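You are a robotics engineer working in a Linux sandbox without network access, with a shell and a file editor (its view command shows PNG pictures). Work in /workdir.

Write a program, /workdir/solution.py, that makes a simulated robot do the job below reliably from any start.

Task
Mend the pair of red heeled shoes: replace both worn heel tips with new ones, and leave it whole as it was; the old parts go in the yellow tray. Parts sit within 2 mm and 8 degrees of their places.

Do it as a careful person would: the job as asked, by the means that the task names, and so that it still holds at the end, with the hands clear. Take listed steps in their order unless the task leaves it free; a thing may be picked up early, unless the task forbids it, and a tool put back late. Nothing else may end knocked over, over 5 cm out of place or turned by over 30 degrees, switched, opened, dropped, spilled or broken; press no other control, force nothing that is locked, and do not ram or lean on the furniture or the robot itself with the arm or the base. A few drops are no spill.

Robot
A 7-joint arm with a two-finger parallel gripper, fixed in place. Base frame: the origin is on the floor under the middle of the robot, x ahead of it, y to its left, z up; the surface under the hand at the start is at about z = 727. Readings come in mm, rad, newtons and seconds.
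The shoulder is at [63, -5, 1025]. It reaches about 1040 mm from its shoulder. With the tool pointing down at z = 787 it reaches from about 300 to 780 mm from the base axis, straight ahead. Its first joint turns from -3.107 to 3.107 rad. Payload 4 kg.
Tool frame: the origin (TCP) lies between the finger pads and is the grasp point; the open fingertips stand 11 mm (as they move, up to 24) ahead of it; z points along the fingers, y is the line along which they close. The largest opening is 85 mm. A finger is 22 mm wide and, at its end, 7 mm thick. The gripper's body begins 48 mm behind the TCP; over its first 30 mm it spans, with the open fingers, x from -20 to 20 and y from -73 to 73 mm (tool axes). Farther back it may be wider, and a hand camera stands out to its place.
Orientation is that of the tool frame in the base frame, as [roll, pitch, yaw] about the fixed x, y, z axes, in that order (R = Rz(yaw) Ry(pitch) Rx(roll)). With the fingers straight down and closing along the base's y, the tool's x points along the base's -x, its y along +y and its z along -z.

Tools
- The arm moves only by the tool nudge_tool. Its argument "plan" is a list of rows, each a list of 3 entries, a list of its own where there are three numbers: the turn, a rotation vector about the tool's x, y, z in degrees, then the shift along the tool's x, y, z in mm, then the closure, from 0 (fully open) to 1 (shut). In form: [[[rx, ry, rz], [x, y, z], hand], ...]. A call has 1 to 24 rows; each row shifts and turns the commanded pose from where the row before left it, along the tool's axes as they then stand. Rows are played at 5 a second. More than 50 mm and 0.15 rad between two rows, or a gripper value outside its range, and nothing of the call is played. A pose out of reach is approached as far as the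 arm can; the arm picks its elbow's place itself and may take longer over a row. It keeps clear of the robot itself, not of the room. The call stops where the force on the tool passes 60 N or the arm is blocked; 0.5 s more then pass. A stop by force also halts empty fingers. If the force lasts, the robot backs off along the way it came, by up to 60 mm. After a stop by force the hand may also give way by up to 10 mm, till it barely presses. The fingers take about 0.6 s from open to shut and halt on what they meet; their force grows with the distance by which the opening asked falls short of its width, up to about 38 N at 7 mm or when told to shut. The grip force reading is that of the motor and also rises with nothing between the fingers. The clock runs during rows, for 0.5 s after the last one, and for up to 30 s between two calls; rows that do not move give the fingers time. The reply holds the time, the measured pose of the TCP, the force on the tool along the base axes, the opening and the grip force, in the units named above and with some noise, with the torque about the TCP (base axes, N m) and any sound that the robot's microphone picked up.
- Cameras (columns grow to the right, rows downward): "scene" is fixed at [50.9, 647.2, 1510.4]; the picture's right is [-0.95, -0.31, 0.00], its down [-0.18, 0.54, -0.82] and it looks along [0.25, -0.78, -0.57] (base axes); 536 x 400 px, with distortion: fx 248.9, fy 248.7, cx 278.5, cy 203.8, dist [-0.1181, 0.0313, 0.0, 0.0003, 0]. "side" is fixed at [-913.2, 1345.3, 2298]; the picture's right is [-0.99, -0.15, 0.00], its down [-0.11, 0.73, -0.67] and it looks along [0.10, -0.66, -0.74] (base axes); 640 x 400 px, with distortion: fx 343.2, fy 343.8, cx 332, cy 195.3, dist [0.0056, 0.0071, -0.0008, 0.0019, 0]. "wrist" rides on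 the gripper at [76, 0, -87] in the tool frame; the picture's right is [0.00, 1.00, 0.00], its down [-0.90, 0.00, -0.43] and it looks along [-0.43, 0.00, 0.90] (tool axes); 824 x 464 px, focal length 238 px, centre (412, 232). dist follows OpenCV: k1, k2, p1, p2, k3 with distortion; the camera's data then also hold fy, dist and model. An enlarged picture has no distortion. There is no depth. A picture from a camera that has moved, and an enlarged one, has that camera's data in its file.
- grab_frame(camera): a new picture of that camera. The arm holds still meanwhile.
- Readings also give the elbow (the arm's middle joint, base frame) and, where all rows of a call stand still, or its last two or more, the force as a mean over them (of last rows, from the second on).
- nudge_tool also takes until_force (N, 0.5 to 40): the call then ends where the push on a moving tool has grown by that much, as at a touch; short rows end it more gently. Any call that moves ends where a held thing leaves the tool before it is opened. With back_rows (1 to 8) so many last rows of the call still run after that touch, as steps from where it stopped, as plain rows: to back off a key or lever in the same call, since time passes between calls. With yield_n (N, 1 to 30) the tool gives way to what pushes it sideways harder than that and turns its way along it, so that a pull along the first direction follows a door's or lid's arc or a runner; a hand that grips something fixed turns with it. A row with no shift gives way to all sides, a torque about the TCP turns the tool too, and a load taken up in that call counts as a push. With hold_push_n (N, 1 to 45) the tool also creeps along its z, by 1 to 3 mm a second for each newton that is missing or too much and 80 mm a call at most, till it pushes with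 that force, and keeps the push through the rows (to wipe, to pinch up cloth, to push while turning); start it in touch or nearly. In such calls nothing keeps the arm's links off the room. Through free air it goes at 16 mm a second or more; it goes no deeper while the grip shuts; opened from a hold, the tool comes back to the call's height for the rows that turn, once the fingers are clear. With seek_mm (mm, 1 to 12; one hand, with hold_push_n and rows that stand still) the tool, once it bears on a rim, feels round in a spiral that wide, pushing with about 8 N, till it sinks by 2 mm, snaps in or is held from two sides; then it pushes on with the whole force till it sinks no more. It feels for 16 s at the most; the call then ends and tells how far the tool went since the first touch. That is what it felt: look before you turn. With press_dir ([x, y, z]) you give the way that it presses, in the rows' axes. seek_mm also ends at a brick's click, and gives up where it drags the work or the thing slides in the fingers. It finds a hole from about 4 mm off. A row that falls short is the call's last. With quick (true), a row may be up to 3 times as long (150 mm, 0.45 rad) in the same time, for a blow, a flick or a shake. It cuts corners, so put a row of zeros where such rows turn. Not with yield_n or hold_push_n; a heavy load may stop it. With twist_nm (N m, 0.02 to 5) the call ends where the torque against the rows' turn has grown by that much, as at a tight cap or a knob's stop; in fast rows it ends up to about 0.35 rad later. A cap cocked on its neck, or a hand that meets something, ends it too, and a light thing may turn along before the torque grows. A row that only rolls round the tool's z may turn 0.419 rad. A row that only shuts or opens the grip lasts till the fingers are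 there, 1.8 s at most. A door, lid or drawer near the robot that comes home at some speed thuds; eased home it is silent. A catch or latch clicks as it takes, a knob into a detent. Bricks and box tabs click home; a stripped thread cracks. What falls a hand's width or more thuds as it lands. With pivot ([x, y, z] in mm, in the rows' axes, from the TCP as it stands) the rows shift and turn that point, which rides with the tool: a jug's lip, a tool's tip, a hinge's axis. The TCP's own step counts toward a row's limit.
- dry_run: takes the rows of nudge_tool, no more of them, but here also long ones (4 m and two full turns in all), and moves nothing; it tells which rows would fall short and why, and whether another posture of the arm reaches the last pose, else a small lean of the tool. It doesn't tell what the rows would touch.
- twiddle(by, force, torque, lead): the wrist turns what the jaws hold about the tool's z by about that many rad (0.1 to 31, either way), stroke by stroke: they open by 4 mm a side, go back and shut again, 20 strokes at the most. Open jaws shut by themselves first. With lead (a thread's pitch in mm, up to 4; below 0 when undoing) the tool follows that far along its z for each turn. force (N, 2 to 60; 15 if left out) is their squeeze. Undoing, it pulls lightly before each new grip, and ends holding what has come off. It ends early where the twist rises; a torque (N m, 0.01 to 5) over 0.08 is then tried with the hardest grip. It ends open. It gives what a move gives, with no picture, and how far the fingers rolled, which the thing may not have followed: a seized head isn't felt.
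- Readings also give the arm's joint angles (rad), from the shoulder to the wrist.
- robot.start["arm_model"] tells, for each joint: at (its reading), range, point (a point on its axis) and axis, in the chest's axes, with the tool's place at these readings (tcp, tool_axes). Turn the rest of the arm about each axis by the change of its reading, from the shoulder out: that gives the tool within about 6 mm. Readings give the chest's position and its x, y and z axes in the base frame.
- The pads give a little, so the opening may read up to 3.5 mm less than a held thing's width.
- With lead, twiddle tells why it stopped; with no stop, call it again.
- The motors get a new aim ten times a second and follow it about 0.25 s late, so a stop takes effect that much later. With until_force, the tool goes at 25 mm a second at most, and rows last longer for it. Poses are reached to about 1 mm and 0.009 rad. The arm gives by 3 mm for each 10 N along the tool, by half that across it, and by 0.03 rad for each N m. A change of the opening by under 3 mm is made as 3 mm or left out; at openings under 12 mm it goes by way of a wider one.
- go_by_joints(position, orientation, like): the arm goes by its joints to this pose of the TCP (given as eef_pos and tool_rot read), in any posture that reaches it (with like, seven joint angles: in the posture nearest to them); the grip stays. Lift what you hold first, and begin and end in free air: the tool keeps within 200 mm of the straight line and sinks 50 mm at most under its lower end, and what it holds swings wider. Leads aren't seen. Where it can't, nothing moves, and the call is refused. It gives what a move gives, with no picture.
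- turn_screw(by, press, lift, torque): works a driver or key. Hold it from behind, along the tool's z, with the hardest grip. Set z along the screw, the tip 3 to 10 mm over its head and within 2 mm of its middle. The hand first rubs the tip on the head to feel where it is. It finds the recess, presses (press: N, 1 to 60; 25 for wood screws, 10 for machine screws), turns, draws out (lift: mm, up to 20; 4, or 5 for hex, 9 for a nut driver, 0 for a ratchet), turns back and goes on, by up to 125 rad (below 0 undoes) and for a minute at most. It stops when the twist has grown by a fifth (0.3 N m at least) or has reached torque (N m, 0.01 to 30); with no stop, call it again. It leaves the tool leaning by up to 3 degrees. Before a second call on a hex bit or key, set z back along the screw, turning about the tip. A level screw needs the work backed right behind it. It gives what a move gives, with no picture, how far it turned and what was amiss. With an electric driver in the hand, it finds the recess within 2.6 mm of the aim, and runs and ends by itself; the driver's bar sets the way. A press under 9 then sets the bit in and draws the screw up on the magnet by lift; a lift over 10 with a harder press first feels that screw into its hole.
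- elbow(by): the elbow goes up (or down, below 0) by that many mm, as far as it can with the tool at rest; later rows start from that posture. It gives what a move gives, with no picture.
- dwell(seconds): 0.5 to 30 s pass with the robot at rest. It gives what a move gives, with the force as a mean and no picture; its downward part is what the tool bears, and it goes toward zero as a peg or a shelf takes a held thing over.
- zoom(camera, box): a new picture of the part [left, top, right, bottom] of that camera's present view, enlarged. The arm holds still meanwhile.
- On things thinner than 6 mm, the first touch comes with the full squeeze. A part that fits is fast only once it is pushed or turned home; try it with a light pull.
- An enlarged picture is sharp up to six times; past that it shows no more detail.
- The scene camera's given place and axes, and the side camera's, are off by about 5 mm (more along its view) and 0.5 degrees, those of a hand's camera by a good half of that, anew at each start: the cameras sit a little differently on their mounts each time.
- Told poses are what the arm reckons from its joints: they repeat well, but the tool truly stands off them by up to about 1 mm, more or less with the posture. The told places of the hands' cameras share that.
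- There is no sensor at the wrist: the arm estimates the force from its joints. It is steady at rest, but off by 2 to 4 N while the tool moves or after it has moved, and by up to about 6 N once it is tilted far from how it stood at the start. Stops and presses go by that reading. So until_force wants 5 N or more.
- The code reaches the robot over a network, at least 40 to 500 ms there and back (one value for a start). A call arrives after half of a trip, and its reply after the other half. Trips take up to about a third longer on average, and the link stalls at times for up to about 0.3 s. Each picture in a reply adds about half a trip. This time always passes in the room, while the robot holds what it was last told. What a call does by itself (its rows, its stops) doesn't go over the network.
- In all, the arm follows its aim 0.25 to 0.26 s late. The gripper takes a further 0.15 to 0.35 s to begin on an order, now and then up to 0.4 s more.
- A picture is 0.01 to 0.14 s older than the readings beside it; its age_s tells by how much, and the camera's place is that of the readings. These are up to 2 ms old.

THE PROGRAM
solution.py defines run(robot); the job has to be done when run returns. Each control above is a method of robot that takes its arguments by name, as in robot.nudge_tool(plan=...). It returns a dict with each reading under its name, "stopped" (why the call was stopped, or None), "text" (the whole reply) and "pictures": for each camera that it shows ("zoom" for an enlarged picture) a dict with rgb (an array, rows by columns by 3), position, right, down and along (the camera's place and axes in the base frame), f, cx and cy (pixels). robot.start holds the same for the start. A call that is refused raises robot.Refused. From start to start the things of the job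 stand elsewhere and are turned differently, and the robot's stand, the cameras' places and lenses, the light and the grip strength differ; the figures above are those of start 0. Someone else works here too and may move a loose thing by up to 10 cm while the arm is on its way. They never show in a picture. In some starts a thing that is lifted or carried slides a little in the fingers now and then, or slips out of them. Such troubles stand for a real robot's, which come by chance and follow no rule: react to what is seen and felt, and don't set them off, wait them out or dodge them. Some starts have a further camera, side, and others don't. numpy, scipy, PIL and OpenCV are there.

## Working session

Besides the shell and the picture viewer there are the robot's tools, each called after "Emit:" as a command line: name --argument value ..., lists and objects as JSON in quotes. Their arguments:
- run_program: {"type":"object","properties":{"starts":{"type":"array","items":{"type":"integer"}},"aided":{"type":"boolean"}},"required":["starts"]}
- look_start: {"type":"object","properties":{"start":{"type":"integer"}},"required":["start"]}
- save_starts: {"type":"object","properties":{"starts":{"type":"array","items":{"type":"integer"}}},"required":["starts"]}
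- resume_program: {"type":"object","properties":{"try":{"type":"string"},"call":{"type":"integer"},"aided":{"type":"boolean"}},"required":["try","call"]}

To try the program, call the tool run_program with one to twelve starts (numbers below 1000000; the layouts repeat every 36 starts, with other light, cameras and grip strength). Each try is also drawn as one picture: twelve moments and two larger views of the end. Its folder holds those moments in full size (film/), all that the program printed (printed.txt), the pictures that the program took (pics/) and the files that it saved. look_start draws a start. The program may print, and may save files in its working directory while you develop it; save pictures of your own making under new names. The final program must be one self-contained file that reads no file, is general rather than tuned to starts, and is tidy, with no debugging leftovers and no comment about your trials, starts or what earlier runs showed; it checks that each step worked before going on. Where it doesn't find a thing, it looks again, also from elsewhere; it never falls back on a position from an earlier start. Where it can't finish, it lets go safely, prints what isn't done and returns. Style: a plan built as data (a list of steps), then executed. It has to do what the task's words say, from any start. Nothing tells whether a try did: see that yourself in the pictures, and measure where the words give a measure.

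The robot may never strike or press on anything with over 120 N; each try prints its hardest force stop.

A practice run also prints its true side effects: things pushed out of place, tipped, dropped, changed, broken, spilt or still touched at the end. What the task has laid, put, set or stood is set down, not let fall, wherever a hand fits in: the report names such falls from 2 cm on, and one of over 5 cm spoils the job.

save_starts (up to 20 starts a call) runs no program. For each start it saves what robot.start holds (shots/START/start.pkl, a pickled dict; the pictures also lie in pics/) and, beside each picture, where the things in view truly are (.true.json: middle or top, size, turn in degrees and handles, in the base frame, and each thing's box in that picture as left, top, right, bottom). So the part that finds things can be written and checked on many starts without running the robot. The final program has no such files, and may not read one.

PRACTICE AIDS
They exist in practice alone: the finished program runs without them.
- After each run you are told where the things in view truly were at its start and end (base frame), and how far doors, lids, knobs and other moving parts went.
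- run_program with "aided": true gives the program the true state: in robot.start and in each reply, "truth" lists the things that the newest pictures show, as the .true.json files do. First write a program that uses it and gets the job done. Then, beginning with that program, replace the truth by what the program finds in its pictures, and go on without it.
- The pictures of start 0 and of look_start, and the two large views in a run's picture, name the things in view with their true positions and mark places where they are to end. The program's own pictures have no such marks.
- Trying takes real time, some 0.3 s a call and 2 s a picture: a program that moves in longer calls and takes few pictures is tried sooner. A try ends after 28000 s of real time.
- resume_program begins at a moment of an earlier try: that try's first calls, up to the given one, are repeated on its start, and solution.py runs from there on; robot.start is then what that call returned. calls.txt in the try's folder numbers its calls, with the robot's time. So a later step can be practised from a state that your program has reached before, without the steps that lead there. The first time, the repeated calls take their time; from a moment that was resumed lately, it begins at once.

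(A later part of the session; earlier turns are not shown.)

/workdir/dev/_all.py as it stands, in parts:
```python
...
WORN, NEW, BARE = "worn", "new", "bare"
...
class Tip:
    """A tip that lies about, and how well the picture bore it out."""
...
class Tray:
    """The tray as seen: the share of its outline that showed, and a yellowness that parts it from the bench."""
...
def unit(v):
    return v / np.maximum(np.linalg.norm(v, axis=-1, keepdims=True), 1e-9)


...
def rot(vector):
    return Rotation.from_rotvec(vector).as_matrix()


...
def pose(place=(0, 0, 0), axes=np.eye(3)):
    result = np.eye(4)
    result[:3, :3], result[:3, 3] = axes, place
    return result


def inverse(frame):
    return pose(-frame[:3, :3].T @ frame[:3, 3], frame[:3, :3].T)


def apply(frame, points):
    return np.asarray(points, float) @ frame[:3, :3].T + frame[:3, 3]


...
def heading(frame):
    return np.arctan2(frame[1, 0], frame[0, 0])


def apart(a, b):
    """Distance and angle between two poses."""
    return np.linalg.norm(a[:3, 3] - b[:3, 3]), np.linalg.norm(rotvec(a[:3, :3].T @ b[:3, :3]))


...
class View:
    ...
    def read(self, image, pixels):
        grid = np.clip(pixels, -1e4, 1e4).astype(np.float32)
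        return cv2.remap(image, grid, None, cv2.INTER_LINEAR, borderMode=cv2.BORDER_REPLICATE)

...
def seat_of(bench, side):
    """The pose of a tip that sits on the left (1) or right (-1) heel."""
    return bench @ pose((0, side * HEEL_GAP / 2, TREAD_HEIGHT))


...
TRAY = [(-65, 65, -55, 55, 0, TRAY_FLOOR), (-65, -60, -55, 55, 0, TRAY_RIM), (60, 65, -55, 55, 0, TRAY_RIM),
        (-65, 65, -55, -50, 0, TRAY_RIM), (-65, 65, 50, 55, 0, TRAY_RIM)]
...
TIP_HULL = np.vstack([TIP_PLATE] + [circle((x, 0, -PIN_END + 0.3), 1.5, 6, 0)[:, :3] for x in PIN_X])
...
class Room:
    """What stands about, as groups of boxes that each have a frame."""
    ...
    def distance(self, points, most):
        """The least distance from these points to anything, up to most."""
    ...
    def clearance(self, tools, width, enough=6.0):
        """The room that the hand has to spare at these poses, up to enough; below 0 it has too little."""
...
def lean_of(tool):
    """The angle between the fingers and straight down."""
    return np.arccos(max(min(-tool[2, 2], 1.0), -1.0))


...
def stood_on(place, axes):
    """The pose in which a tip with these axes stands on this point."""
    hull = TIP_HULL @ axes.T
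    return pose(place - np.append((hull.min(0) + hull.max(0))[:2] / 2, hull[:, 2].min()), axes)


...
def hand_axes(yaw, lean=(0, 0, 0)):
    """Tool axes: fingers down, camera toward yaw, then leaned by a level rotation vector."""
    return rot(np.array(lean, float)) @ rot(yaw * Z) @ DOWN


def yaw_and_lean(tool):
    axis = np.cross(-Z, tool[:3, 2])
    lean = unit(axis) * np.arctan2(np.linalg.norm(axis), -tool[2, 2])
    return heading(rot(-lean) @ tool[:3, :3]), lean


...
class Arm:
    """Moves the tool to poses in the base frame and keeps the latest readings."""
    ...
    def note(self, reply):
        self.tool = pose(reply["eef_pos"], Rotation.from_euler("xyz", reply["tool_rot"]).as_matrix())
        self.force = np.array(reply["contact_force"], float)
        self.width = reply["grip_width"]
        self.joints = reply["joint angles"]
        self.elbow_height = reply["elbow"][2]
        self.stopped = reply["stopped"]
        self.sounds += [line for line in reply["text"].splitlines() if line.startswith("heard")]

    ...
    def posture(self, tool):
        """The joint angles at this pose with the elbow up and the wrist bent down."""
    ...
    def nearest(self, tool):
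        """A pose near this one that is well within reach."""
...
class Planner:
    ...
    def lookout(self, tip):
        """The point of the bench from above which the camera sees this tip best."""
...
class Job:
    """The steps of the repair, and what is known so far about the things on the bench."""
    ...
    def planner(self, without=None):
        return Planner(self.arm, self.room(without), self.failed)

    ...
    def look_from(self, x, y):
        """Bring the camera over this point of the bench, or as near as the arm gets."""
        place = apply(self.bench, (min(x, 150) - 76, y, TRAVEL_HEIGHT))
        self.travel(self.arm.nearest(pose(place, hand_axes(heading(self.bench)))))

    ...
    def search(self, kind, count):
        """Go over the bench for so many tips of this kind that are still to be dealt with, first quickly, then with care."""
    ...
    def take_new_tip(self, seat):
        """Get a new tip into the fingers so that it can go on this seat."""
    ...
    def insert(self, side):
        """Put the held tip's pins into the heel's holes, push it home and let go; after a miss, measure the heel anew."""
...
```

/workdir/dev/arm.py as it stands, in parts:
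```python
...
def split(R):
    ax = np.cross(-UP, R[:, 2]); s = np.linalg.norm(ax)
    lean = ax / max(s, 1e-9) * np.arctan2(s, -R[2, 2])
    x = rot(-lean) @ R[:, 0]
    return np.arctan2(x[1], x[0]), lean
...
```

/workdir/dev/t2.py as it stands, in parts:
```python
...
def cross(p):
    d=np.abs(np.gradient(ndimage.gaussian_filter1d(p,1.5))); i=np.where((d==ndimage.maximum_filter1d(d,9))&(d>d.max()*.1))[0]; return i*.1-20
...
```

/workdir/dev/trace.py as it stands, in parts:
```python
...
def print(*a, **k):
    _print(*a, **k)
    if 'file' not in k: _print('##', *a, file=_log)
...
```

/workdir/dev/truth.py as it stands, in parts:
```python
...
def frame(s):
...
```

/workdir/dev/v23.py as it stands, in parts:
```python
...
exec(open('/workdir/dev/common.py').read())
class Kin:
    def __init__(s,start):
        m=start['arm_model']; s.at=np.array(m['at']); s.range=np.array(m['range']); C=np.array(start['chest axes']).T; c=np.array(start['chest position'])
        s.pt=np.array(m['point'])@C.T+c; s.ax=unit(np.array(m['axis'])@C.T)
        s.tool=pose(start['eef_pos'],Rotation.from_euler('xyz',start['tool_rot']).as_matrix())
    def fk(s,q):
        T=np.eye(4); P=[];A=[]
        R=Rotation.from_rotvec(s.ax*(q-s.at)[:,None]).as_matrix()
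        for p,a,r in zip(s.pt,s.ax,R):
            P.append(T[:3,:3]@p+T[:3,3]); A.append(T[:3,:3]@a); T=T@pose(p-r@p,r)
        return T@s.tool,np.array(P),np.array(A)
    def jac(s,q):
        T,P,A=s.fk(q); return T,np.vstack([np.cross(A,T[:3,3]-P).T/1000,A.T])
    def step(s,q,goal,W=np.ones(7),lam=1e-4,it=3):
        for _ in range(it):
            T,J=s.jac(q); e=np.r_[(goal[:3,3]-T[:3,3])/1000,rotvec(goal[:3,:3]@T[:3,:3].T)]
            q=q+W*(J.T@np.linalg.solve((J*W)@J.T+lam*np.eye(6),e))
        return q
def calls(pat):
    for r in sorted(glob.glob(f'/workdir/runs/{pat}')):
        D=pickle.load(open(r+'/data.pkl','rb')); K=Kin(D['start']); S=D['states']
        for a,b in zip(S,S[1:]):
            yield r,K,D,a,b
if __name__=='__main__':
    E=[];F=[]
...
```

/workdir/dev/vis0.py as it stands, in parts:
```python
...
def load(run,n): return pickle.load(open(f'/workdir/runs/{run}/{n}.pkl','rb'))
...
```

```bash
cd /workdir && cat > dev/v24.py <<'E'
exec(open('/workdir/dev/v23.py').read().split("if __name__")[0])
from collections import defaultdict
M=defaultdict(list)
for r,K,D,a,b in calls('05[01]_*'):
    B=inverse(D['bench']); M[r[-8:],tuple(apply(B,K.pt[1]).round())].append(apply(B,b[4]))
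    if b[7] and not b[5] and apart(b[7][-1],b[2])[0]<3 and apart(b[7][-1],b[2])[1]<.03:
        q=np.array(a[3]); Q=[q]
        for p in b[7]: q=K.step(q,p); Q.append(q)
        dq=np.abs(np.diff(Q,axis=0)); err=np.abs(q-b[3]).max()
        rr=max(apart(x,y)[1] for x,y in zip([a[2]]+b[7],b[7]))
        if err>.05 or dq.max()>.17: print(r[-8:],b[0],'err %.2f'%err,'rows',len(b[7]),'dt %.1f'%(b[1]-a[1]),'nom %.1f'%(.2*len(b[7])+.5),'rowturn %.2f'%rr,'maxdq',dq.max(0),'minbend %.2f q2 %.2f'%(np.min(np.array(Q)[:,5]),np.min(np.abs(np.array(Q)[:,1]))))
for k,v in M.items(): print(k,np.min(v,0).round(),np.max(v,0).round())
print(K.fk(np.array(b[3]))[1], b[4])
E
python dev/v24.py
```

```text
_start92 2 err 0.55 rows 24 dt 6.7 nom 5.3 rowturn 0.11 maxdq [0.02 0.04 0.03 0.02 0.05 0.03 0.09] minbend 1.15 q2 0.01
_start92 3 err 0.20 rows 3 dt 2.0 nom 1.1 rowturn 0.11 maxdq [0.02 0.03 0.01 0.01 0.03 0.   0.09] minbend 1.07 q2 0.23
_start92 7 err 0.06 rows 6 dt 4.3 nom 1.7 rowturn 0.07 maxdq [0.07 0.15 0.11 0.14 0.13 0.1  0.15] minbend 1.04 q2 0.01
_start92 79 err 0.16 rows 13 dt 4.6 nom 3.1 rowturn 0.28 maxdq [0.05 0.06 0.06 0.07 0.05 0.06 0.26] minbend 1.21 q2 1.02
_start92 101 err 0.72 rows 8 dt 3.0 nom 2.1 rowturn 0.25 maxdq [0.02 0.03 0.04 0.13 0.08 0.09 0.25] minbend 1.23 q2 1.18
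start100 24 err 0.01 rows 10 dt 3.7 nom 2.5 rowturn 0.01 maxdq [0.05 0.1  0.01 0.22 0.02 0.11 0.05] minbend 0.97 q2 0.32
start100 26 err 0.03 rows 8 dt 3.4 nom 2.1 rowturn 0.01 maxdq [0.05 0.08 0.   0.18 0.01 0.09 0.04] minbend 1.08 q2 0.57
start100 63 err 0.02 rows 8 dt 5.0 nom 2.1 rowturn 0.01 maxdq [0.05 0.08 0.   0.18 0.01 0.08 0.05] minbend 1.13 q2 0.55
start100 81 err 0.46 rows 7 dt 3.1 nom 1.9 rowturn 0.29 maxdq [0.05 0.03 0.08 0.01 0.07 0.04 0.23] minbend 0.78 q2 0.72
start100 105 err 0.68 rows 20 dt 7.0 nom 4.5 rowturn 0.29 maxdq [0.08 0.04 0.08 0.05 0.09 0.04 0.24] minbend 0.90 q2 0.65
start100 125 err 0.17 rows 7 dt 2.9 nom 1.9 rowturn 0.26 maxdq [0.04 0.02 0.07 0.   0.07 0.03 0.23] minbend 0.77 q2 0.83
start101 2 err 0.07 rows 24 dt 5.7 nom 5.3 rowturn 0.11 maxdq [0.02 0.03 0.02 0.02 0.03 0.02 0.09] minbend 1.08 q2 0.01
start101 3 err 0.11 rows 3 dt 1.3 nom 1.1 rowturn 0.11 maxdq [0.02 0.02 0.01 0.01 0.03 0.01 0.07] minbend 1.06 q2 0.23
start101 8 err 0.06 rows 6 dt 4.3 nom 1.7 rowturn 0.07 maxdq [0.06 0.14 0.1  0.13 0.12 0.09 0.13] minbend 1.04 q2 0.01
start101 23 err 0.01 rows 3 dt 1.9 nom 1.1 rowturn 0.00 maxdq [0.04 0.09 0.01 0.2  0.01 0.1  0.03] minbend 1.39 q2 0.83
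start101 25 err 0.03 rows 15 dt 5.1 nom 3.5 rowturn 0.00 maxdq [0.08 0.08 0.02 0.19 0.01 0.09 0.07] minbend 1.19 q2 0.62
start101 64 err 0.01 rows 8 dt 2.8 nom 2.1 rowturn 0.00 maxdq [0.08 0.09 0.02 0.21 0.01 0.1  0.05] minbend 1.17 q2 0.60
start101 68 err 0.01 rows 3 dt 3.0 nom 1.1 rowturn 0.00 maxdq [0.05 0.09 0.01 0.19 0.01 0.1  0.04] minbend 1.38 q2 0.83
start101 70 err 0.01 rows 3 dt 1.9 nom 1.1 rowturn 0.00 maxdq [0.05 0.09 0.01 0.2  0.01 0.1  0.04] minbend 1.37 q2 0.83
start101 82 err 0.29 rows 11 dt 4.1 nom 2.7 rowturn 0.29 maxdq [0.02 0.03 0.06 0.02 0.06 0.04 0.26] minbend 1.07 q2 1.00
start101 93 err 0.02 rows 11 dt 3.4 nom 2.7 rowturn 0.00 maxdq [0.06 0.09 0.01 0.19 0.   0.1  0.06] minbend 1.13 q2 0.54
start101 99 err 0.00 rows 2 dt 1.9 nom 0.9 rowturn 0.00 maxdq [0.03 0.09 0.01 0.17 0.   0.09 0.02] minbend 0.91 q2 0.68
start101 107 err 0.54 rows 12 dt 3.9 nom 2.9 rowturn 0.28 maxdq [0.08 0.05 0.1  0.11 0.06 0.13 0.24] minbend 0.57 q2 0.89
start101 113 err 0.02 rows 4 dt 1.6 nom 1.3 rowturn 0.10 maxdq [0.09 0.11 0.04 0.26 0.02 0.19 0.07] minbend 1.24 q2 0.69
start102 26 err 0.03 rows 5 dt 3.0 nom 1.5 rowturn 0.00 maxdq [0.08 0.08 0.02 0.23 0.02 0.09 0.08] minbend 1.29 q2 0.74
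start102 34 err 0.01 rows 12 dt 3.9 nom 2.9 rowturn 0.02 maxdq [0.04 0.08 0.02 0.21 0.03 0.08 0.11] minbend 1.21 q2 0.73
start102 64 err 0.01 rows 8 dt 4.7 nom 2.1 rowturn 0.00 maxdq [0.04 0.07 0.02 0.2  0.02 0.08 0.09] minbend 1.23 q2 0.67
start102 103 err 0.08 rows 5 dt 1.7 nom 1.5 rowturn 0.10 maxdq [0.09 0.06 0.04 0.08 0.16 0.1  0.24] minbend 0.83 q2 0.57
start102 120 err 0.07 rows 13 dt 3.5 nom 3.1 rowturn 0.11 maxdq [0.1  0.01 0.14 0.03 0.36 0.06 0.25] minbend 0.10 q2 0.36
start102 126 err 0.06 rows 14 dt 4.6 nom 3.3 rowturn 0.00 maxdq [0.21 0.12 0.48 0.12 0.24 0.33 0.22] minbend -0.27 q2 0.85
start102 130 err 0.07 rows 2 dt 1.9 nom 0.9 rowturn 0.10 maxdq [0.05 0.02 0.09 0.1  0.08 0.2  0.11] minbend -0.55 q2 1.01
start102 155 err 0.08 rows 6 dt 1.8 nom 1.7 rowturn 0.00 maxdq [0.01 0.04 0.03 0.03 0.04 0.01 0.05] minbend -1.77 q2 1.34
start102 190 err 0.07 rows 19 dt 4.9 nom 4.3 rowturn 0.05 maxdq [0.03 0.02 0.03 0.05 0.04 0.03 0.04] minbend -2.06 q2 1.05
start103 72 err 0.00 rows 2 dt 1.1 nom 0.9 rowturn 0.00 maxdq [0.03 0.09 0.01 0.2  0.01 0.1  0.04] minbend 1.32 q2 0.78
start103 80 err 0.54 rows 15 dt 4.7 nom 3.5 rowturn 0.28 maxdq [0.03 0.02 0.07 0.02 0.06 0.04 0.25] minbend 1.06 q2 0.89
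start103 94 err 0.07 rows 15 dt 5.9 nom 3.5 rowturn 0.10 maxdq [0.   0.01 0.02 0.01 0.03 0.01 0.07] minbend 1.10 q2 0.52
start103 120 err 0.18 rows 15 dt 4.8 nom 3.5 rowturn 0.28 maxdq [0.11 0.03 0.12 0.09 0.1  0.11 0.26] minbend 0.61 q2 0.85
start104 19 err 0.01 rows 3 dt 2.2 nom 1.1 rowturn 0.00 maxdq [0.01 0.09 0.   0.18 0.01 0.09 0.02] minbend 1.21 q2 0.59
start104 84 err 0.83 rows 19 dt 5.2 nom 4.3 rowturn 0.28 maxdq [0.06 0.05 0.07 0.1  0.1  0.1  0.25] minbend 0.76 q2 0.70
start104 101 err 0.01 rows 3 dt 1.4 nom 1.1 rowturn 0.00 maxdq [0.01 0.11 0.01 0.22 0.   0.11 0.02] minbend 1.24 q2 0.74
start104 107 err 0.01 rows 8 dt 2.4 nom 2.1 rowturn 0.00 maxdq [0.02 0.08 0.01 0.17 0.   0.09 0.03] minbend 1.07 q2 0.89
_start93 7 err 0.06 rows 7 dt 2.8 nom 1.9 rowturn 0.07 maxdq [0.11 0.16 0.15 0.15 0.16 0.1  0.17] minbend 1.03 q2 0.06
_start93 49 err 0.00 rows 9 dt 2.4 nom 2.3 rowturn 0.02 maxdq [0.11 0.08 0.02 0.2  0.03 0.11 0.04] minbend 1.14 q2 0.73
_start93 56 err 0.01 rows 4 dt 1.6 nom 1.3 rowturn 0.00 maxdq [0.04 0.07 0.01 0.17 0.02 0.08 0.06] minbend 1.31 q2 0.74
_start93 78 err 0.19 rows 3 dt 1.5 nom 1.1 rowturn 0.22 maxdq [0.01 0.04 0.03 0.11 0.06 0.08 0.21] minbend 1.27 q2 1.20
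_start93 80 err 0.02 rows 11 dt 3.9 nom 2.7 rowturn 0.02 maxdq [0.05 0.07 0.01 0.17 0.02 0.08 0.1 ] minbend 1.26 q2 0.78
_start93 121 err 0.97 rows 14 dt 4.5 nom 3.3 rowturn 0.30 maxdq [0.02 0.08 0.06 0.15 0.06 0.09 0.28] minbend 1.22 q2 1.06
_start94 38 err 0.01 rows 12 dt 3.1 nom 2.9 rowturn 0.00 maxdq [0.07 0.08 0.01 0.17 0.01 0.09 0.07] minbend 1.07 q2 0.54
_start94 80 err 0.08 rows 8 dt 2.6 nom 2.1 rowturn 0.00 maxdq [0.11 0.08 0.13 0.03 0.29 0.08 0.29] minbend 0.24 q2 0.20
_start94 87 err 1.26 rows 21 dt 6.7 nom 4.7 rowturn 0.29 maxdq [0.03 0.05 0.07 0.16 0.09 0.11 0.28] minbend 0.95 q2 1.19
_start94 141 err 0.44 rows 12 dt 3.8 nom 2.9 rowturn 0.10 maxdq [0.08 0.04 0.08 0.03 0.07 0.04 0.18] minbend 0.39 q2 0.31
_start94 142 err 0.58 rows 8 dt 2.5 nom 2.1 rowturn 0.01 maxdq [0.03 0.06 0.05 0.02 0.12 0.05 0.16] minbend 0.41 q2 0.38
_start94 144 err 0.15 rows 2 dt 1.5 nom 0.9 rowturn 0.01 maxdq [0.   0.04 0.   0.   0.03 0.01 0.04] minbend 0.88 q2 0.80
_start94 145 err 0.19 rows 5 dt 1.7 nom 1.5 rowturn 0.00 maxdq [0.   0.02 0.   0.   0.02 0.01 0.02] minbend 1.00 q2 0.87
_start94 190 err 1.29 rows 18 dt 4.9 nom 4.1 rowturn 0.28 maxdq [0.06 0.04 0.07 0.04 0.06 0.04 0.26] minbend 1.00 q2 0.71
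_start95 7 err 0.05 rows 8 dt 3.2 nom 2.1 rowturn 0.09 maxdq [0.04 0.06 0.02 0.04 0.05 0.02 0.07] minbend 1.05 q2 0.02
_start95 10 err 0.06 rows 3 dt 1.6 nom 1.1 rowturn 0.00 maxdq [0.03 0.03 0.02 0.05 0.01 0.07 0.05] minbend 1.00 q2 0.15
_start95 77 err 0.03 rows 9 dt 2.8 nom 2.3 rowturn 0.26 maxdq [0.07 0.03 0.07 0.04 0.07 0.05 0.21] minbend 0.75 q2 0.76
_start95 110 err 0.05 rows 12 dt 3.6 nom 2.9 rowturn 0.10 maxdq [0.03 0.02 0.03 0.02 0.02 0.01 0.11] minbend 1.07 q2 0.38
_start96 22 err 0.00 rows 3 dt 2.7 nom 1.1 rowturn 0.00 maxdq [0.01 0.11 0.   0.22 0.01 0.12 0.01] minbend 1.30 q2 0.71
_start96 68 err 0.01 rows 3 dt 3.7 nom 1.1 rowturn 0.00 maxdq [0.01 0.11 0.   0.22 0.01 0.11 0.01] minbend 1.30 q2 0.71
_start96 78 err 0.52 rows 12 dt 4.2 nom 2.9 rowturn 0.29 maxdq [0.02 0.02 0.05 0.02 0.05 0.04 0.27] minbend 1.24 q2 1.10
_start96 80 err 0.02 rows 10 dt 3.1 nom 2.5 rowturn 0.01 maxdq [0.1  0.07 0.02 0.21 0.02 0.08 0.04] minbend 1.30 q2 0.81
_start96 88 err 0.01 rows 10 dt 3.0 nom 2.5 rowturn 0.00 maxdq [0.08 0.09 0.01 0.19 0.01 0.09 0.07] minbend 1.14 q2 0.53
_start96 101 err 0.86 rows 10 dt 3.3 nom 2.5 rowturn 0.26 maxdq [0.02 0.04 0.06 0.17 0.1  0.14 0.25] minbend 0.94 q2 1.08
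_start97 51 err 0.01 rows 9 dt 3.2 nom 2.3 rowturn 0.02 maxdq [0.05 0.09 0.01 0.17 0.   0.1  0.07] minbend 1.00 q2 0.54
_start97 80 err 0.64 rows 12 dt 3.9 nom 2.9 rowturn 0.30 maxdq [0.05 0.04 0.06 0.1  0.06 0.09 0.28] minbend 1.06 q2 1.00
_start97 86 err 0.02 rows 3 dt 1.2 nom 1.1 rowturn 0.10 maxdq [0.07 0.12 0.03 0.25 0.01 0.2  0.05] minbend 1.22 q2 0.62
_start97 135 err 0.00 rows 8 dt 2.6 nom 2.1 rowturn 0.21 maxdq [0.07 0.03 0.04 0.1  0.03 0.12 0.2 ] minbend 0.58 q2 1.09
_start98 48 err 0.01 rows 9 dt 2.8 nom 2.3 rowturn 0.00 maxdq [0.03 0.11 0.01 0.23 0.   0.12 0.04] minbend 1.07 q2 0.55
_start98 69 err 0.13 rows 15 dt 6.1 nom 3.5 rowturn 0.13 maxdq [0.02 0.   0.03 0.   0.01 0.   0.12] minbend 1.03 q2 0.40
_start98 78 err 0.14 rows 14 dt 4.9 nom 3.3 rowturn 0.29 maxdq [0.05 0.04 0.08 0.02 0.07 0.05 0.24] minbend 0.60 q2 0.61
_start98 121 err 0.02 rows 5 dt 2.6 nom 1.5 rowturn 0.24 maxdq [0.04 0.01 0.06 0.   0.07 0.02 0.18] minbend 0.62 q2 0.71
_start99 81 err 0.17 rows 7 dt 2.8 nom 1.9 rowturn 0.25 maxdq [0.07 0.04 0.07 0.08 0.07 0.09 0.21] minbend 0.78 q2 0.79
_start99 96 err 0.01 rows 2 dt 1.3 nom 0.9 rowturn 0.01 maxdq [0.03 0.07 0.02 0.18 0.02 0.08 0.06] minbend 1.64 q2 0.90
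_start99 104 err 1.14 rows 12 dt 4.1 nom 2.9 rowturn 0.28 maxdq [0.04 0.06 0.07 0.13 0.06 0.14 0.24] minbend 1.03 q2 0.81
('_start92', (np.float64(-545.0), np.float64(-37.0), np.float64(290.0))) [-643. -251.  457.] [-155.  105.  699.]
('start100', (np.float64(-412.0), np.float64(381.0), np.float64(303.0))) [-520.   90.  478.] [-58. 460. 720.]
('start101', (np.float64(-537.0), np.float64(-6.0), np.float64(296.0))) [-636. -220.  448.] [-143.  135.  705.]
('start102', (np.float64(-400.0), np.float64(369.0), np.float64(295.0))) [-664.  -53.  214.] [-127.  477.  705.]
('start103', (np.float64(-483.0), np.float64(-42.0), np.float64(288.0))) [-617. -110.  446.] [-117.  269.  705.]
('start104', (np.float64(-507.0), np.float64(33.0), np.float64(289.0))) [-628. -204.  440.] [-123.  158.  708.]
('_start93', (np.float64(-566.0), np.float64(13.0), np.float64(301.0))) [-644. -178.  404.] [-182.  274.  704.]
('_start94', (np.float64(-432.0), np.float64(295.0), np.float64(298.0))) [-530.  -87.  390.] [-78. 399. 713.]
('_start95', (np.float64(-400.0), np.float64(25.0), np.float64(286.0))) [-528. -136.  491.] [-87. 298. 704.]
('_start96', (np.float64(-504.0), np.float64(-167.0), np.float64(290.0))) [-605. -196.  447.] [-139.  102.  703.]
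('_start97', (np.float64(-531.0), np.float64(4.0), np.float64(285.0))) [-632. -252.  451.] [-150.   84.  705.]
('_start98', (np.float64(-382.0), np.float64(273.0), np.float64(292.0))) [-460.   -5.  494.] [-52. 383. 704.]
('_start99', (np.float64(-445.0), np.float64(-69.0), np.float64(289.0))) [-541. -221.  433.] [-61. 244. 709.]
[[  60.     -0.1   896.4 ]
 [  61.71   -5.23 1024.8 ]
 [ 102.36    1.54 1231.16]
 [ 140.11   20.61 1437.42]
 [ 332.21   53.81 1363.12]
 [ 430.2    67.65 1325.48]
 [ 430.12   67.78 1157.98]] [139.9, 20.8, 1437.1]
```

```bash
cd /workdir && grep -c "blocked" runs/*/log.txt | grep -v ":0"; grep -c "SHORT" runs/0[3-5]*/log.txt | grep -v ":0"; grep -c " stretch" runs/0[3-5]*/log.txt | grep -v ":0"; ls shots | wc -l; ls shots/0 shots/0/*; cat dev/v20.py
```

```text
runs/011_start11/log.txt:2
runs/011_start6/log.txt:2
runs/049_start81/log.txt:13
runs/035_start52/log.txt:1
runs/051_start102/log.txt:45
runs/035_start52/log.txt:1
runs/040_start72/log.txt:1
runs/051_start102/log.txt:2
36
shots/0/start.pkl

shots/0:
pics
start.pkl

shots/0/pics:
000_scene.json
000_scene.png
000_scene.true.json
000_side.json
000_side.png
000_side.true.json
000_wrist.json
000_wrist.png
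000_wrist.true.json
exec(open('common.py').read())
import re, types
start=pickle.load(open('/workdir/shots/0/start.pkl','rb'))
def P(m): return pose(np.array(m[0].split(),float),Rotation.from_euler('xyz',np.array(m[1].split(),float),degrees=True).as_matrix())
out=[]
for f in sorted(glob.glob('/workdir/runs/0[34][056]_*/log.txt')):
    if f.split('/')[3][:3] not in('035','036','040'): continue
    D=pickle.load(open(f.replace('log.txt','data.pkl'),'rb')); B=D['bench']
    for l in open(f):
        if 'close_on new' in l:
            tip,tool=[B@P(m) for m in re.findall(r'<\[([^\]]*)\] \[([^\]]*)\]>',l)]; w=float(l.split()[-1])-1.5
            arm=Arm(types.SimpleNamespace(start=start)); arm.tool=arm.aim=tool; arm.joints=arm.posture(tool)
            pl=Planner(arm,Room(B,[(D['tray'],TRAY)])); h=Hold(NEW,inverse(tip)@tool,w)
            t=time.time(); way=pl.way_inland(h); t=time.time()-t
            W=np.array([apply(inverse(B),s[:3,3]) for s in [tool]+way])
            arm.tool=arm.aim=way[-1]; arm.joints=arm.posture(way[-1]); g=D['seats'][1]@h.grasp
            t2=time.time(); s=pl.height_to_turn(g,h) if pl.can_seat(D['seats'][1],h.grasp,w) else 0; t2=time.time()-t2
            out.append((W[0,0],f"{f.split('/')[3][9:]} {W[0].round()} lean {np.degrees(lean_of(tool)):.0f} lvl {W[-3,2]-W[0,2]:.0f} corner {W[-3,1]:.0f} end {W[-1].round()} turn at {s if s is None or s is 0 else round(s[2,3]-B[2,3])} {t:.1f} {t2:.1f}"))
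for o in sorted(out): print(re.sub(r'\.(?=[ \]])','',re.sub(' +',' ',o[1])))
```

```bash
cd /workdir && W=200 ./lg 051_start94 "fit_new_tip 1" | grep -v "find_held\|find_tip" | head -70
```

```text
 67 90.6 fit_new_tip 1
 69 94.9 read_heel 1 -> (bare, <[ 0.2 51.9 149.3] [-0. 0. -0.]>)
 69 94.9 search new 2
 77 101.9 grasp_for 4.93 46.00 <[-67.9 53.1 31.5] [-179. 30. 154.]> [-0. -2. 15.8] lean 5 yaw 90 0.0s
 77 101.9 approach <[-67.9 53.1 31.5] [-179. 30. 154.]>
 84 121.6 held [ 0.2 -0.2 16.2] [ -4.1 4.1 -90.1] w 32.8
 84 121.6 way_inland 6 [ -67.9 -170.1 67.5] [ -67.9 -170.1 67.5] [ 60. -320. 67.5]
 86 126.2 held [ 0.4 0.2 16.2] [ -5.1 5.4 -90.2] w 32.8
 86 126.2 insert 1
 86 126.2 low_turn 21 [ 59.5 -319.6 68.2] [ 59.5 -319.6 68.2] [ 59.5 -319.6 68.2]
 88 132.9 held [ 0.3 0.2 16.5] [ -6.1 5.8 -90.1] w 32.8
 90 141.3 SEEK ['mean force: [0.77, -0.49, 10.65]', 'the tool went since the first touch: [0.3, 0.6, -8.3]', 'heard: snap', 'stopped in row 3: it sank and bears again, or is held from two sides; 
 94 148.4 read_heel 1 -> (new, <[ 0.6 51.9 150. ] [-0. -0. -0.]>)
 94 148.4 fit_new_tip -1
 96 150.1 read_heel -1 -> (bare, <[ -0.3 -52. 149.4] [-0. -0. 0.]>)
 96 150.1 search new 1
100 152.4 grasp_for 11.39 52.21 <[174.2 141.1 32.6] [-180. 33. 108.]> [ 4.3 -1.2 12.9] lean 30 yaw -60 0.3s
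100 152.4 approach <[174.2 141.1 32.6] [-180. 33. 108.]>
105 164.3 examine new [178.4 138.1 15.4] 0.50 (<[178.3 138.3 19.9] [ 3. 1. 168.]>) -> None
## Trying again: the tip is no longer where it lay.
105 164.3 fit_new_tip -1
109 173.8 read_heel -1 -> (bare, <[ -0.4 -52. 149.2] [-0. -0. 0.]>)
109 173.8 search new 1
114 179.1 grasp_for 33.10 46.00 <[166.9 210. 26.2] [ 180. 15. -156.]> [ -0.3 -0. -26.7] lean 165 yaw -180 9.0s
114 179.1 approach <[166.9 210. 26.2] [ 180. 15. -156.]>
122 205.3 held [ 7.5 -0.9 25.9] [-178.4 -0.4 -23.3] w 32.5
122 205.3 way_inland 4 [167.2 212.1 38.4] [167.2 212.1 62.4] [ 60. 215. 62.4]
124 207.2 held [ 6.4 0.1 26.2] [177.8 1.1 20.7] w 32.5
124 207.2 lay_aside <[ -0. -52. 149.8] [0. 0. 0.]>
124 207.2 place_on_bench 25.27 44.50 <[ 29.9 240.4 28.5] [-179. 13. -140.]> 0.2s
126 209.5 held [ 6.3 -0. 26.4] [177.6 1.2 20.4] w 32.5
130 216.7 search new 1
134 221.5 grasp_for 22.62 45.97 <[ 32.7 234.1 26.4] [-180. -38. 130.]> [ 0. -5.9 -26.9] lean 142 yaw -90 0.5s
134 221.5 approach <[ 32.7 234.1 26.4] [-180. -38. 130.]>
137 231.2 grasp_for 27.37 46.85 <[ 21.5 248. 26.5] [-176. -45. -54.]> [ 2.4 14. -22.7] lean 127 yaw 75 11.4s
138 246.0 approach <[ 21.5 248. 26.5] [-176. -45. -54.]>
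139 248.2 ELBOW 83.05240693000223 [0.283, 0.946, -0.546, 1.025, 0.002, 1.761, 2.386]
146 265.0 held [-11.4 0. 27.5] [102.1 -98.3 -39.7] w 32.8
146 265.0 way_inland 4 [ 20.4 247.4 39. ] [ 20.4 247.4 63. ] [ 59.6 214.7 63. ]
148 266.6 held [-11.4 0.4 28.6] [ 105.1 -102.7 -34.2] w 32.8
148 266.6 lay_aside <[ -0. -52. 149.8] [0. 0. 0.]>
148 266.6 place_on_bench 18.85 44.80 <[-36.3 219.4 30.7] [ 180. 45. -112.]> 2.8s
152 279.1 held [-11.6 0.5 28. ] [102.3 -99.2 -37.3] w 32.8
156 286.8 search new 1
157 289.0 ELBOW 89.30168388719903 [-0.298, 0.602, -0.602, 1.864, -0.51, 1.028, -1.021]
162 295.8 grasp_for 10.24 45.97 <[-26.2 242.6 35.8] [ 180. -15. -109.]> [ 0. 18.7 0.5] lean 75 yaw 90 0.0s
162 295.8 approach <[-26.2 242.6 35.8] [ 180. -15. -109.]>
168 308.2 held [-4.4 -0.3 18.7] [ 58.4 -58.1 -75.8] w 32.5
168 308.2 way_inland 4 [-25.9 243.9 47.7] [-25.9 243.9 47.7] [ 60.4 214.9 47.7]
170 309.9 held [-5.8 -0.1 20.1] [ 58.2 -59.1 -75.2] w 32.5
170 309.9 lay_aside <[ -0. -52. 149.8] [0. 0. 0.]>
170 309.9 place_on_bench 4.04 44.50 <[ 3.5 233.1 38.5] [-179. 16. -79.]> 2.2s
172 315.6 held [-5.5 -0.1 19.7] [ 57.7 -58.9 -75.1] w 32.5
176 322.9 search new 1
181 327.9 grasp_for 0.68 46.00 <[ 1.4 240.8 31.1] [179. 31. 104.]> [-0. 2. 15.8] lean 5 yaw -90 0.0s
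181 327.9 approach <[ 1.4 240.8 31.1] [179. 31. 104.]>
187 339.9 held [ 1.1 0.5 16.6] [ 3.8 4.2 90. ] w 32.5
187 339.9 way_inland 8 [ 1.3 241.7 141.6] [ 1.3 241.7 141.6] [ 59.9 215. 141.6]
189 342.9 held [ 1.2 -0. 15.7] [ 3.8 3.6 90. ] w 32.5
189 342.9 insert -1
189 342.9 low_turn 18 [ 59.6 214.4 141.4] [ 59.6 214.4 141.4] [ 59.6 214.4 141.4]
191 347.8 held [ 1. -0.1 16.2] [ 4.7 4.3 90. ] w 32.5
193 359.6 SEEK ['mean force: [0.73, 0.3, 8.47]', 'the tool went since the first touch: [0.0, -0.2, -8.6]', 'heard: snap', 'stopped in row 3: it sank and bears again, or is held from two sides; th
197 366.5 read_heel -1 -> (new, <[ -0.4 -51.9 149.3] [-0. 0. -0.]>)
199 368.4 tray <[ 20. -200. 0.] [0. 0. 0.]> 1.0 0.427199
201 368.4 count_in_tray 2 -> 2
201 368.4 empty_hand
201 368.4 clear_hand
## Both heels have new tips, and the worn ones are in the yellow tray.
```

```bash
cd /workdir && cp -r src src_051 && nproc && cat > dev/kin.py <<'E'
"""kinematics-only stress: python dev/kin.py SRC N"""
import sys,pickle,glob,os,time,json
os.environ['OMP_NUM_THREADS']=os.environ['OPENBLAS_NUM_THREADS']='1'
SRC=sys.argv[1]
exec(compile(''.join(open(f).read() for f in sorted(glob.glob(f'/workdir/{SRC}/[a-z]_*.py'))),'all','exec'))
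np.set_printoptions(precision=2, suppress=True, linewidth=200)
exec('class Kin'+open('/workdir/dev/v23.py').read().split('class Kin')[1].split('def calls')[0])
class Fake:
    class Refused(Exception): pass
    def __init__(s,start):
        s.start=dict(start); s.K=Kin(start); s.q=np.array(start['joint angles']); s.aim=s.K.tool; s.w=85; s.thing=0; s.t=0; s.track=[]; s.hold=0
    def reply(s):
        T,P,A=s.K.fk(s.q); s.t+=.8; s.hold+=.8*(s.thing>0 and s.w==s.thing)
        return {'eef_pos':T[:3,3],'tool_rot':Rotation.from_matrix(T[:3,:3]).as_euler('xyz'),'contact_force':[0,0,0],'grip_width':s.w,'joint angles':s.q.tolist(),'elbow':P[3],'stopped':None,'text':'','time':s.t}
    def go(s,goal):
        lo,hi=s.K.range.T; q0=s.q
        for _ in range(3):
            W=np.ones(7)
            for _ in range(3):
                q=s.K.step(s.q,goal,W,it=1); bad=((q<lo-1e-6)|(q>hi+1e-6))
                if not bad.any(): break
                W[bad]*=np.clip((np.clip(q,lo,hi)-s.q)[bad]/(q-s.q)[bad],0,1)*.3
            d=np.clip(q,lo,hi)-s.q; s.q=s.q+d*min(1,.5/(np.abs(d).max()+1e-9))
        T,P,A=s.K.fk(s.q); s.track.append((s.q,P[3],T,s.w)); return np.abs(s.q-q0).max()
    def nudge_tool(s,plan,**k):
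        assert 1<=len(plan)<=24
        for r,t,c in plan:
            r=np.radians(r)
            if np.linalg.norm(t)>50 or np.linalg.norm(r)>(.419 if np.linalg.norm(t)<.01 and np.linalg.norm(r[:2])<1e-3 else .15): raise s.Refused('row too far')
        for r,t,c in plan:
            s.aim=s.aim@pose(t,rot(np.radians(r))); dt=max(.2,s.go(s.aim)); s.w=max(85.3*(1-c),s.thing); s.t+=dt; s.hold+=dt*(s.thing>0 and s.w==s.thing)
        T=s.K.fk(s.q)[0]
        if np.greater(apart(T,s.aim),(2.5,.02)).any(): s.aim=T; s.short=getattr(s,'short',0)+1
        if VERB: s.say(len(plan))
        return s.reply()
    def say(s,n):
        T=inverse(s.B)@s.K.fk(s.q)[0]; import traceback
        print(n,T[:3,3].round(),'yaw',round(np.degrees(yaw_and_lean(T)[0])),'lean',round(np.degrees(lean_of(T))),s.q,apply(inverse(s.B),s.K.fk(s.q)[1][3]).round(),'w%.0f'%s.w,getattr(s,'short',0),[f.name for f in traceback.extract_stack()][2:-3])
    def elbow(s,by):
        if abs(by)>400: raise s.Refused('by')
        z0=s.K.fk(s.q)[1][3][2]; lo,hi=s.K.range.T
        for _ in range(100):
            T,J=s.K.jac(s.q); n=np.linalg.svd(J)[2][-1]*.05; z=s.K.fk(s.q)[1][3][2]
            q=max((s.K.step(s.q+k*n,s.aim,it=1) for k in(1,-1)),key=lambda q:np.sign(by)*s.K.fk(q)[1][3][2])
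            if np.sign(by)*(s.K.fk(q)[1][3][2]-z)<.1 or abs(z-z0)>=abs(by) or (q<lo-.01).any() or (q>hi+.01).any(): break
            s.q=q
        s.t+=1; s.hold+=(s.thing>0 and s.w==s.thing); s.elbows=getattr(s,'elbows',0)+1
        if VERB: s.say('E')
        return s.reply()
    def go_by_joints(s,position,orientation,like):
        s.jumps=getattr(s,'jumps',0)+1
        if s.q[5]<0: raise s.Refused('no')
        s.aim=pose(position,Rotation.from_euler('xyz',orientation).as_matrix()); s.q=s.K.step(np.array(like),s.aim); return s.reply()
class KJob(Job):
    def __init__(s,robot):
        s.arm=Arm(robot); s.r=robot
        s.bench=s.tray=s.held=s.lost_at=s.pale=None; s.seats,s.heels,s.clicked={}, {}, set(); s.loose=[]; s.failed=[]
    def examine_again(s,tip,least): tip.quality=.9; return tip
    def measure_held(s): return True
    def close_on(s,kind,frame,tool,width): s.r.thing=width-1.5; Job.close_on(s,kind,frame,tool,width)
    def find_new_tips(s):
        s.r.thing=0; t=s.loose[-1]; up=t.frame[2,:3]
        best=max(STABLE,key=lambda a:a[2]@up)[2]; ax=np.cross(best,up); ang=np.arctan2(np.linalg.norm(ax),best@up)
        p=apply(t.frame,(0,0,-5)); p[2]=s.bench[2,3]; t.frame=stood_on(p,t.frame[:3,:3]@rot(unit(ax)*ang))
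        s.look_from(*s.planner().lookout(t.frame)); return [t]
STABLE=[np.eye(3),rot(.61*X),rot(-.61*X),rot(np.pi/2*X),rot(-np.pi/2*X),rot(np.pi/2*Y),rot(np.pi*Y)]
L={}
for r in sorted(glob.glob('/workdir/runs/0[345]*_start*/log.txt')):
    import re
    m=re.search(r'bench \[([^\]]*)\] ([-\d.]+)',open(r).read())
    if m: L[int(r.split('start')[-1].split('/')[0])%36]=pose(np.array(m[1].split(),float),rot(np.radians(float(m[2]))*Z))
VERB=False
def trial(seed):
    g=np.random.default_rng(seed); n=seed%36; st=pickle.load(open(f'/workdir/shots/{n}/start.pkl','rb'))
    r=Fake(st); j=KJob(r); B=r.B=j.bench=L[n]; j.seats={k:seat_of(B,k) for k in(1,-1)}; j.heels={1:BARE,-1:BARE}; j.tray=Tray(B@pose((22,-200,0)),1,0)
    r.aim=j.arm.nearest(pose(apply(B,(-41,52,215)),hand_axes(heading(B)))); q=j.arm.posture(r.aim); q[2]+=g.uniform(-.5,.5); r.q=r.K.step(q,r.aim,it=8); j.arm.note(r.reply()); j.arm.aim=j.arm.tool
    while 1:
        p=(g.uniform(-100,190),g.uniform(-400,330),0) if g.random()<.6 else (g.uniform(-100,-55),g.uniform(-120,280),0)
        f=B@stood_on(np.array(p),rot(g.uniform(0,7)*Z)@STABLE[g.choice(7,p=[.1,.35,.35,.05,.05,.05,.05])])
        if Room(B,[(j.tray.frame,TRAY)]).distance(apply(f,TIP_HULL)+4*Z,3)>=3: break
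    j.loose=[Tip(NEW,f,.9)]; side=g.choice([1,-1]); ev=[]; t0=time.process_time()
    for _ in range(4):
        try:
            if j.heels[side]==BARE:
                j.take_new_tip(j.seats[side]); j.clicked={side}; j.insert(side); r.thing=0
            j.look_from(35,side*52); j.look_from(70,200); break
        except (Mishap,r.Refused) as e: ev.append(str(e)[-22:])
        except Trouble as e: ev.append('T:'+str(e)[:22]); break
    else: ev.append('FAIL')
    Q=np.array([t[0] for t in r.track]); E=apply(inverse(B),np.array([t[1] for t in r.track]))
    room=Room(B); clear=min(room.clearance([t[2]],t[3],0) for t in r.track[::2])
    return dict(seed=seed,ev=ev,ey=E[:,1].min().round(),bend=Q[:,5].min().round(2),end=r.q[5].round(2),lim=int((np.abs(Q[:,[4,6]]).max(1)>3.04).sum()),short=getattr(r,'short',0),elbows=getattr(r,'elbows',0),jumps=getattr(r,'jumps',0),clear=round(clear,1),t=round(r.t),hold=round(r.hold),cpu=round(time.process_time()-t0))
if __name__=='__main__':
    if sys.argv[2][0]=='v': VERB=True; print(trial(int(sys.argv[2][1:]))); sys.exit()
    import multiprocessing as mp
    a,b=map(int,sys.argv[2].split(':'))
    R=mp.Pool().map(trial,range(a,b),1)
    for x in R:
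        if x['ev'] or x['ey']<-370 or x['end']<0 or x['short'] or x['jumps'] or x['clear']<-.75: print(*[f'{k} {v}' for k,v in x.items()])
    print('n',len(R),'fail',sum('FAIL' in x['ev'] for x in R),'wall',sum(x['ey']<-390 for x in R),'mirrored',sum(x['bend']<0 for x in R),sum(x['end']<0 for x in R),'lim',sum(x['lim']>0 for x in R),*[f'{k} {np.mean([x[k] for x in R]):.2f}' for k in('elbows','t','hold','cpu')])
E
time python dev/kin.py src_051 v3
```

```text
2
4 [-144.    9.  215.] yaw 0 lean 0 [-0.32  0.24 -0.23  1.92  0.06  0.99 -0.04] [-407.   -7.  696.] w85 0 ['take_new_tip', 'find_new_tips', 'look_from', 'travel', 'swing']
18 [-100.   11.  215.] yaw 92 lean 38 [ 0.06  0.38 -0.4   1.99  0.91  1.13  0.52] [-347.   39.  678.] w47 0 ['take_new_tip', 'pick_up', 'approach', 'travel', 'swing']
8 [-100.   11.   67.] yaw 92 lean 38 [ 0.17  0.72 -0.27  2.12  1.23  0.9   0.04] [-234.   88.  604.] w47 0 ['take_new_tip', 'pick_up', 'approach', 'through']
2 [-97.  11.  55.] yaw 92 lean 38 [ 0.17  0.75 -0.26  2.12  1.26  0.89  0.01] [-224.   92.  595.] w47 0 ['take_new_tip', 'pick_up', 'close_on', 'close_on', 'through']
5 [-92.  12.  31.] yaw 92 lean 38 [ 0.19  0.81 -0.24  2.1   1.31  0.87 -0.05] [-207.  101.  576.] w47 0 ['take_new_tip', 'pick_up', 'close_on', 'close_on', 'feel', '<genexpr>', 'line', 'through']
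3 [-92.  12.  31.] yaw 92 lean 38 [ 0.19  0.81 -0.24  2.1   1.31  0.87 -0.05] [-207.  101.  576.] w34 0 ['take_new_tip', 'pick_up', 'close_on', 'close_on', 'grip', 'open_to']
16 [  57. -320.   67.] yaw 92 lean 38 [-0.46  0.86 -0.05  1.62  1.26  0.53  0.87] [-203.  -98.  560.] w34 0 ['take_new_tip', 'pick_up', 'through']
10 [  41. -327.   69.] yaw 66 lean 15 [-0.98  0.93 -0.54  1.37  0.6   0.73  1.32] [-290. -243.  540.] w34 0 ['take_new_tip', 'lay_aside', 'through']
1 [  44. -328.   58.] yaw 66 lean 15 [-0.97  0.95 -0.53  1.36  0.61  0.71  1.31] [-285. -245.  533.] w34 0 ['take_new_tip', 'lay_aside', 'set_down', 'line', 'through']
5 [  50. -331.   34.] yaw 66 lean 15 [-0.95  1.   -0.51  1.35  0.62  0.68  1.31] [-274. -250.  517.] w34 0 ['take_new_tip', 'lay_aside', 'set_down', 'feel', '<genexpr>', 'line', 'through']
3 [  50. -331.   34.] yaw 66 lean 15 [-0.95  1.   -0.51  1.35  0.62  0.68  1.31] [-274. -250.  517.] w46 0 ['take_new_tip', 'lay_aside', 'set_down', 'open_to']
11 [  41. -327.  215.] yaw 66 lean 15 [-1.01  0.77 -0.65  1.19  0.49  1.06  1.42] [-326. -214.  590.] w46 0 ['take_new_tip', 'lay_aside', 'set_down', 'rise', 'through']
11 [  -3. -324.  215.] yaw 0 lean 0 [-0.86  0.81 -0.37  0.98  0.27  1.39  0.45] [-285. -194.  578.] w46 0 ['take_new_tip', 'find_new_tips', 'look_from', 'travel', 'swing']
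4 [  56. -326.  215.] yaw -24 lean 0 [-0.73  0.96 -0.26  0.65  0.21  1.55  0.05] [-227. -188.  530.] w46 0 ['take_new_tip', 'pick_up', 'approach', 'travel', 'swing']
8 [  56. -326.   72.] yaw -24 lean 0 [-0.75  1.06 -0.25  0.91  0.23  1.2   0.02] [-213. -207.  494.] w46 0 ['take_new_tip', 'pick_up', 'approach', 'through']
2 [  56. -326.   60.] yaw -24 lean 0 [-0.75  1.07 -0.25  0.92  0.24  1.17  0.02] [-210. -208.  489.] w46 0 ['take_new_tip', 'pick_up', 'close_on', 'close_on', 'through']
5 [  56. -326.   36.] yaw -24 lean 0 [-0.75  1.1  -0.24  0.93  0.24  1.13  0.01] [-206. -212.  478.] w46 0 ['take_new_tip', 'pick_up', 'close_on', 'close_on', 'feel', '<genexpr>', 'line', 'through']
3 [  56. -326.   36.] yaw -24 lean 0 [-0.75  1.1  -0.24  0.93  0.24  1.13  0.01] [-206. -212.  478.] w32 0 ['take_new_tip', 'pick_up', 'close_on', 'close_on', 'grip', 'open_to']
2 [  60. -320.   48.] yaw -24 lean 0 [-0.74  1.09 -0.24  0.92  0.24  1.15  0.  ] [-205. -207.  483.] w32 0 ['take_new_tip', 'pick_up', 'through']
3 [  60. -320.   48.] yaw 0 lean 0 [-0.77  1.1  -0.33  0.92  0.32  1.16  0.38] [-211. -217.  480.] w32 0 ['insert', 'turn_for']
16 [  3.  52. 182.] yaw 0 lean 0 [-0.29  0.61 -0.41  1.48  0.26  1.1  -0.28] [-266.  -31.  632.] w32 0 ['insert', 'carry', 'through']
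3 [  3.  52. 182.] yaw 0 lean 0 [-0.29  0.61 -0.41  1.48  0.26  1.1  -0.28] [-266.  -31.  632.] w32 0 ['insert', 'seek']
3 [  3.  52. 182.] yaw 0 lean 0 [-0.29  0.61 -0.41  1.48  0.26  1.1  -0.28] [-266.  -31.  632.] w44 0 ['insert', 'open_to']
3 [  3.  52. 218.] yaw 0 lean 0 [-0.29  0.58 -0.42  1.42  0.24  1.2  -0.26] [-279.  -29.  641.] w44 0 ['look_from', 'travel', 'rise', 'through']
2 [-41.  52. 215.] yaw 0 lean 0 [-0.32  0.48 -0.44  1.59  0.22  1.12 -0.27] [-313.  -29.  660.] w44 0 ['look_from', 'travel', 'swing']
5 [ -6. 200. 215.] yaw 0 lean 0 [ 0.    0.63 -0.43  1.34  0.26  1.23 -0.55] [-256.   40.  628.] w44 0 ['look_from', 'travel', 'swing']
{'seed': 3, 'ev': [], 'ey': np.float64(-250.0), 'bend': np.float64(0.49), 'end': np.float64(1.23), 'lim': 0, 'short': 0, 'elbows': 0, 'jumps': 0, 'clear': 0, 't': 53, 'hold': 20, 'cpu': 2}
real	0m2.644s
user	0m2.531s
sys	0m0.049s
```

```bash
cd /workdir && sed -i "s/\[f.name for f in traceback.extract_stack()\]\[2:-3\])/'.'.join([f.name for f in traceback.extract_stack()][3:-3][:4]))/" dev/kin.py && time python dev/kin.py src_051 0:150
```

```text
Still running in the background as job /tmp/bash_jobs.1000/8be5be6fa8f9 (pid 8218)./workdir/dev/kin.py:22: RuntimeWarning: divide by zero encountered in divide
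  W[bad]*=np.clip((np.clip(q,lo,hi)-s.q)[bad]/(q-s.q)[bad],0,1)*.3
```

```bash
cd /tmp/bash_jobs.1000/8be5be6fa8f9; cat stdout | tail; tail -40 stderr
```

```text
/workdir/dev/kin.py:22: RuntimeWarning: divide by zero encountered in divide
  W[bad]*=np.clip((np.clip(q,lo,hi)-s.q)[bad]/(q-s.q)[bad],0,1)*.3
multiprocessing.pool.RemoteTraceback: 
"""
Traceback (most recent call last):
  File "/workdir/dev/kin.py", line 85, in trial
    j.take_new_tip(j.seats[side]); j.clicked={side}; j.insert(side); r.thing=0
                                                     ~~~~~~~~^^^^^^
  File "all", line 1646, in insert
  File "all", line 1365, in turn_for
  File "all", line 1151, in low_turn
  File "all", line 1116, in has_room
ValueError: need at least one array to concatenate
"""

The above exception was the direct cause of the following exception:

Traceback (most recent call last):
  File "/workdir/dev/kin.py", line 97, in <module>
    R=mp.Pool().map(trial,range(a,b),1)
ValueError: need at least one array to concatenate

real	10m43.067s
user	19m54.029s
sys	0m0.933s
```

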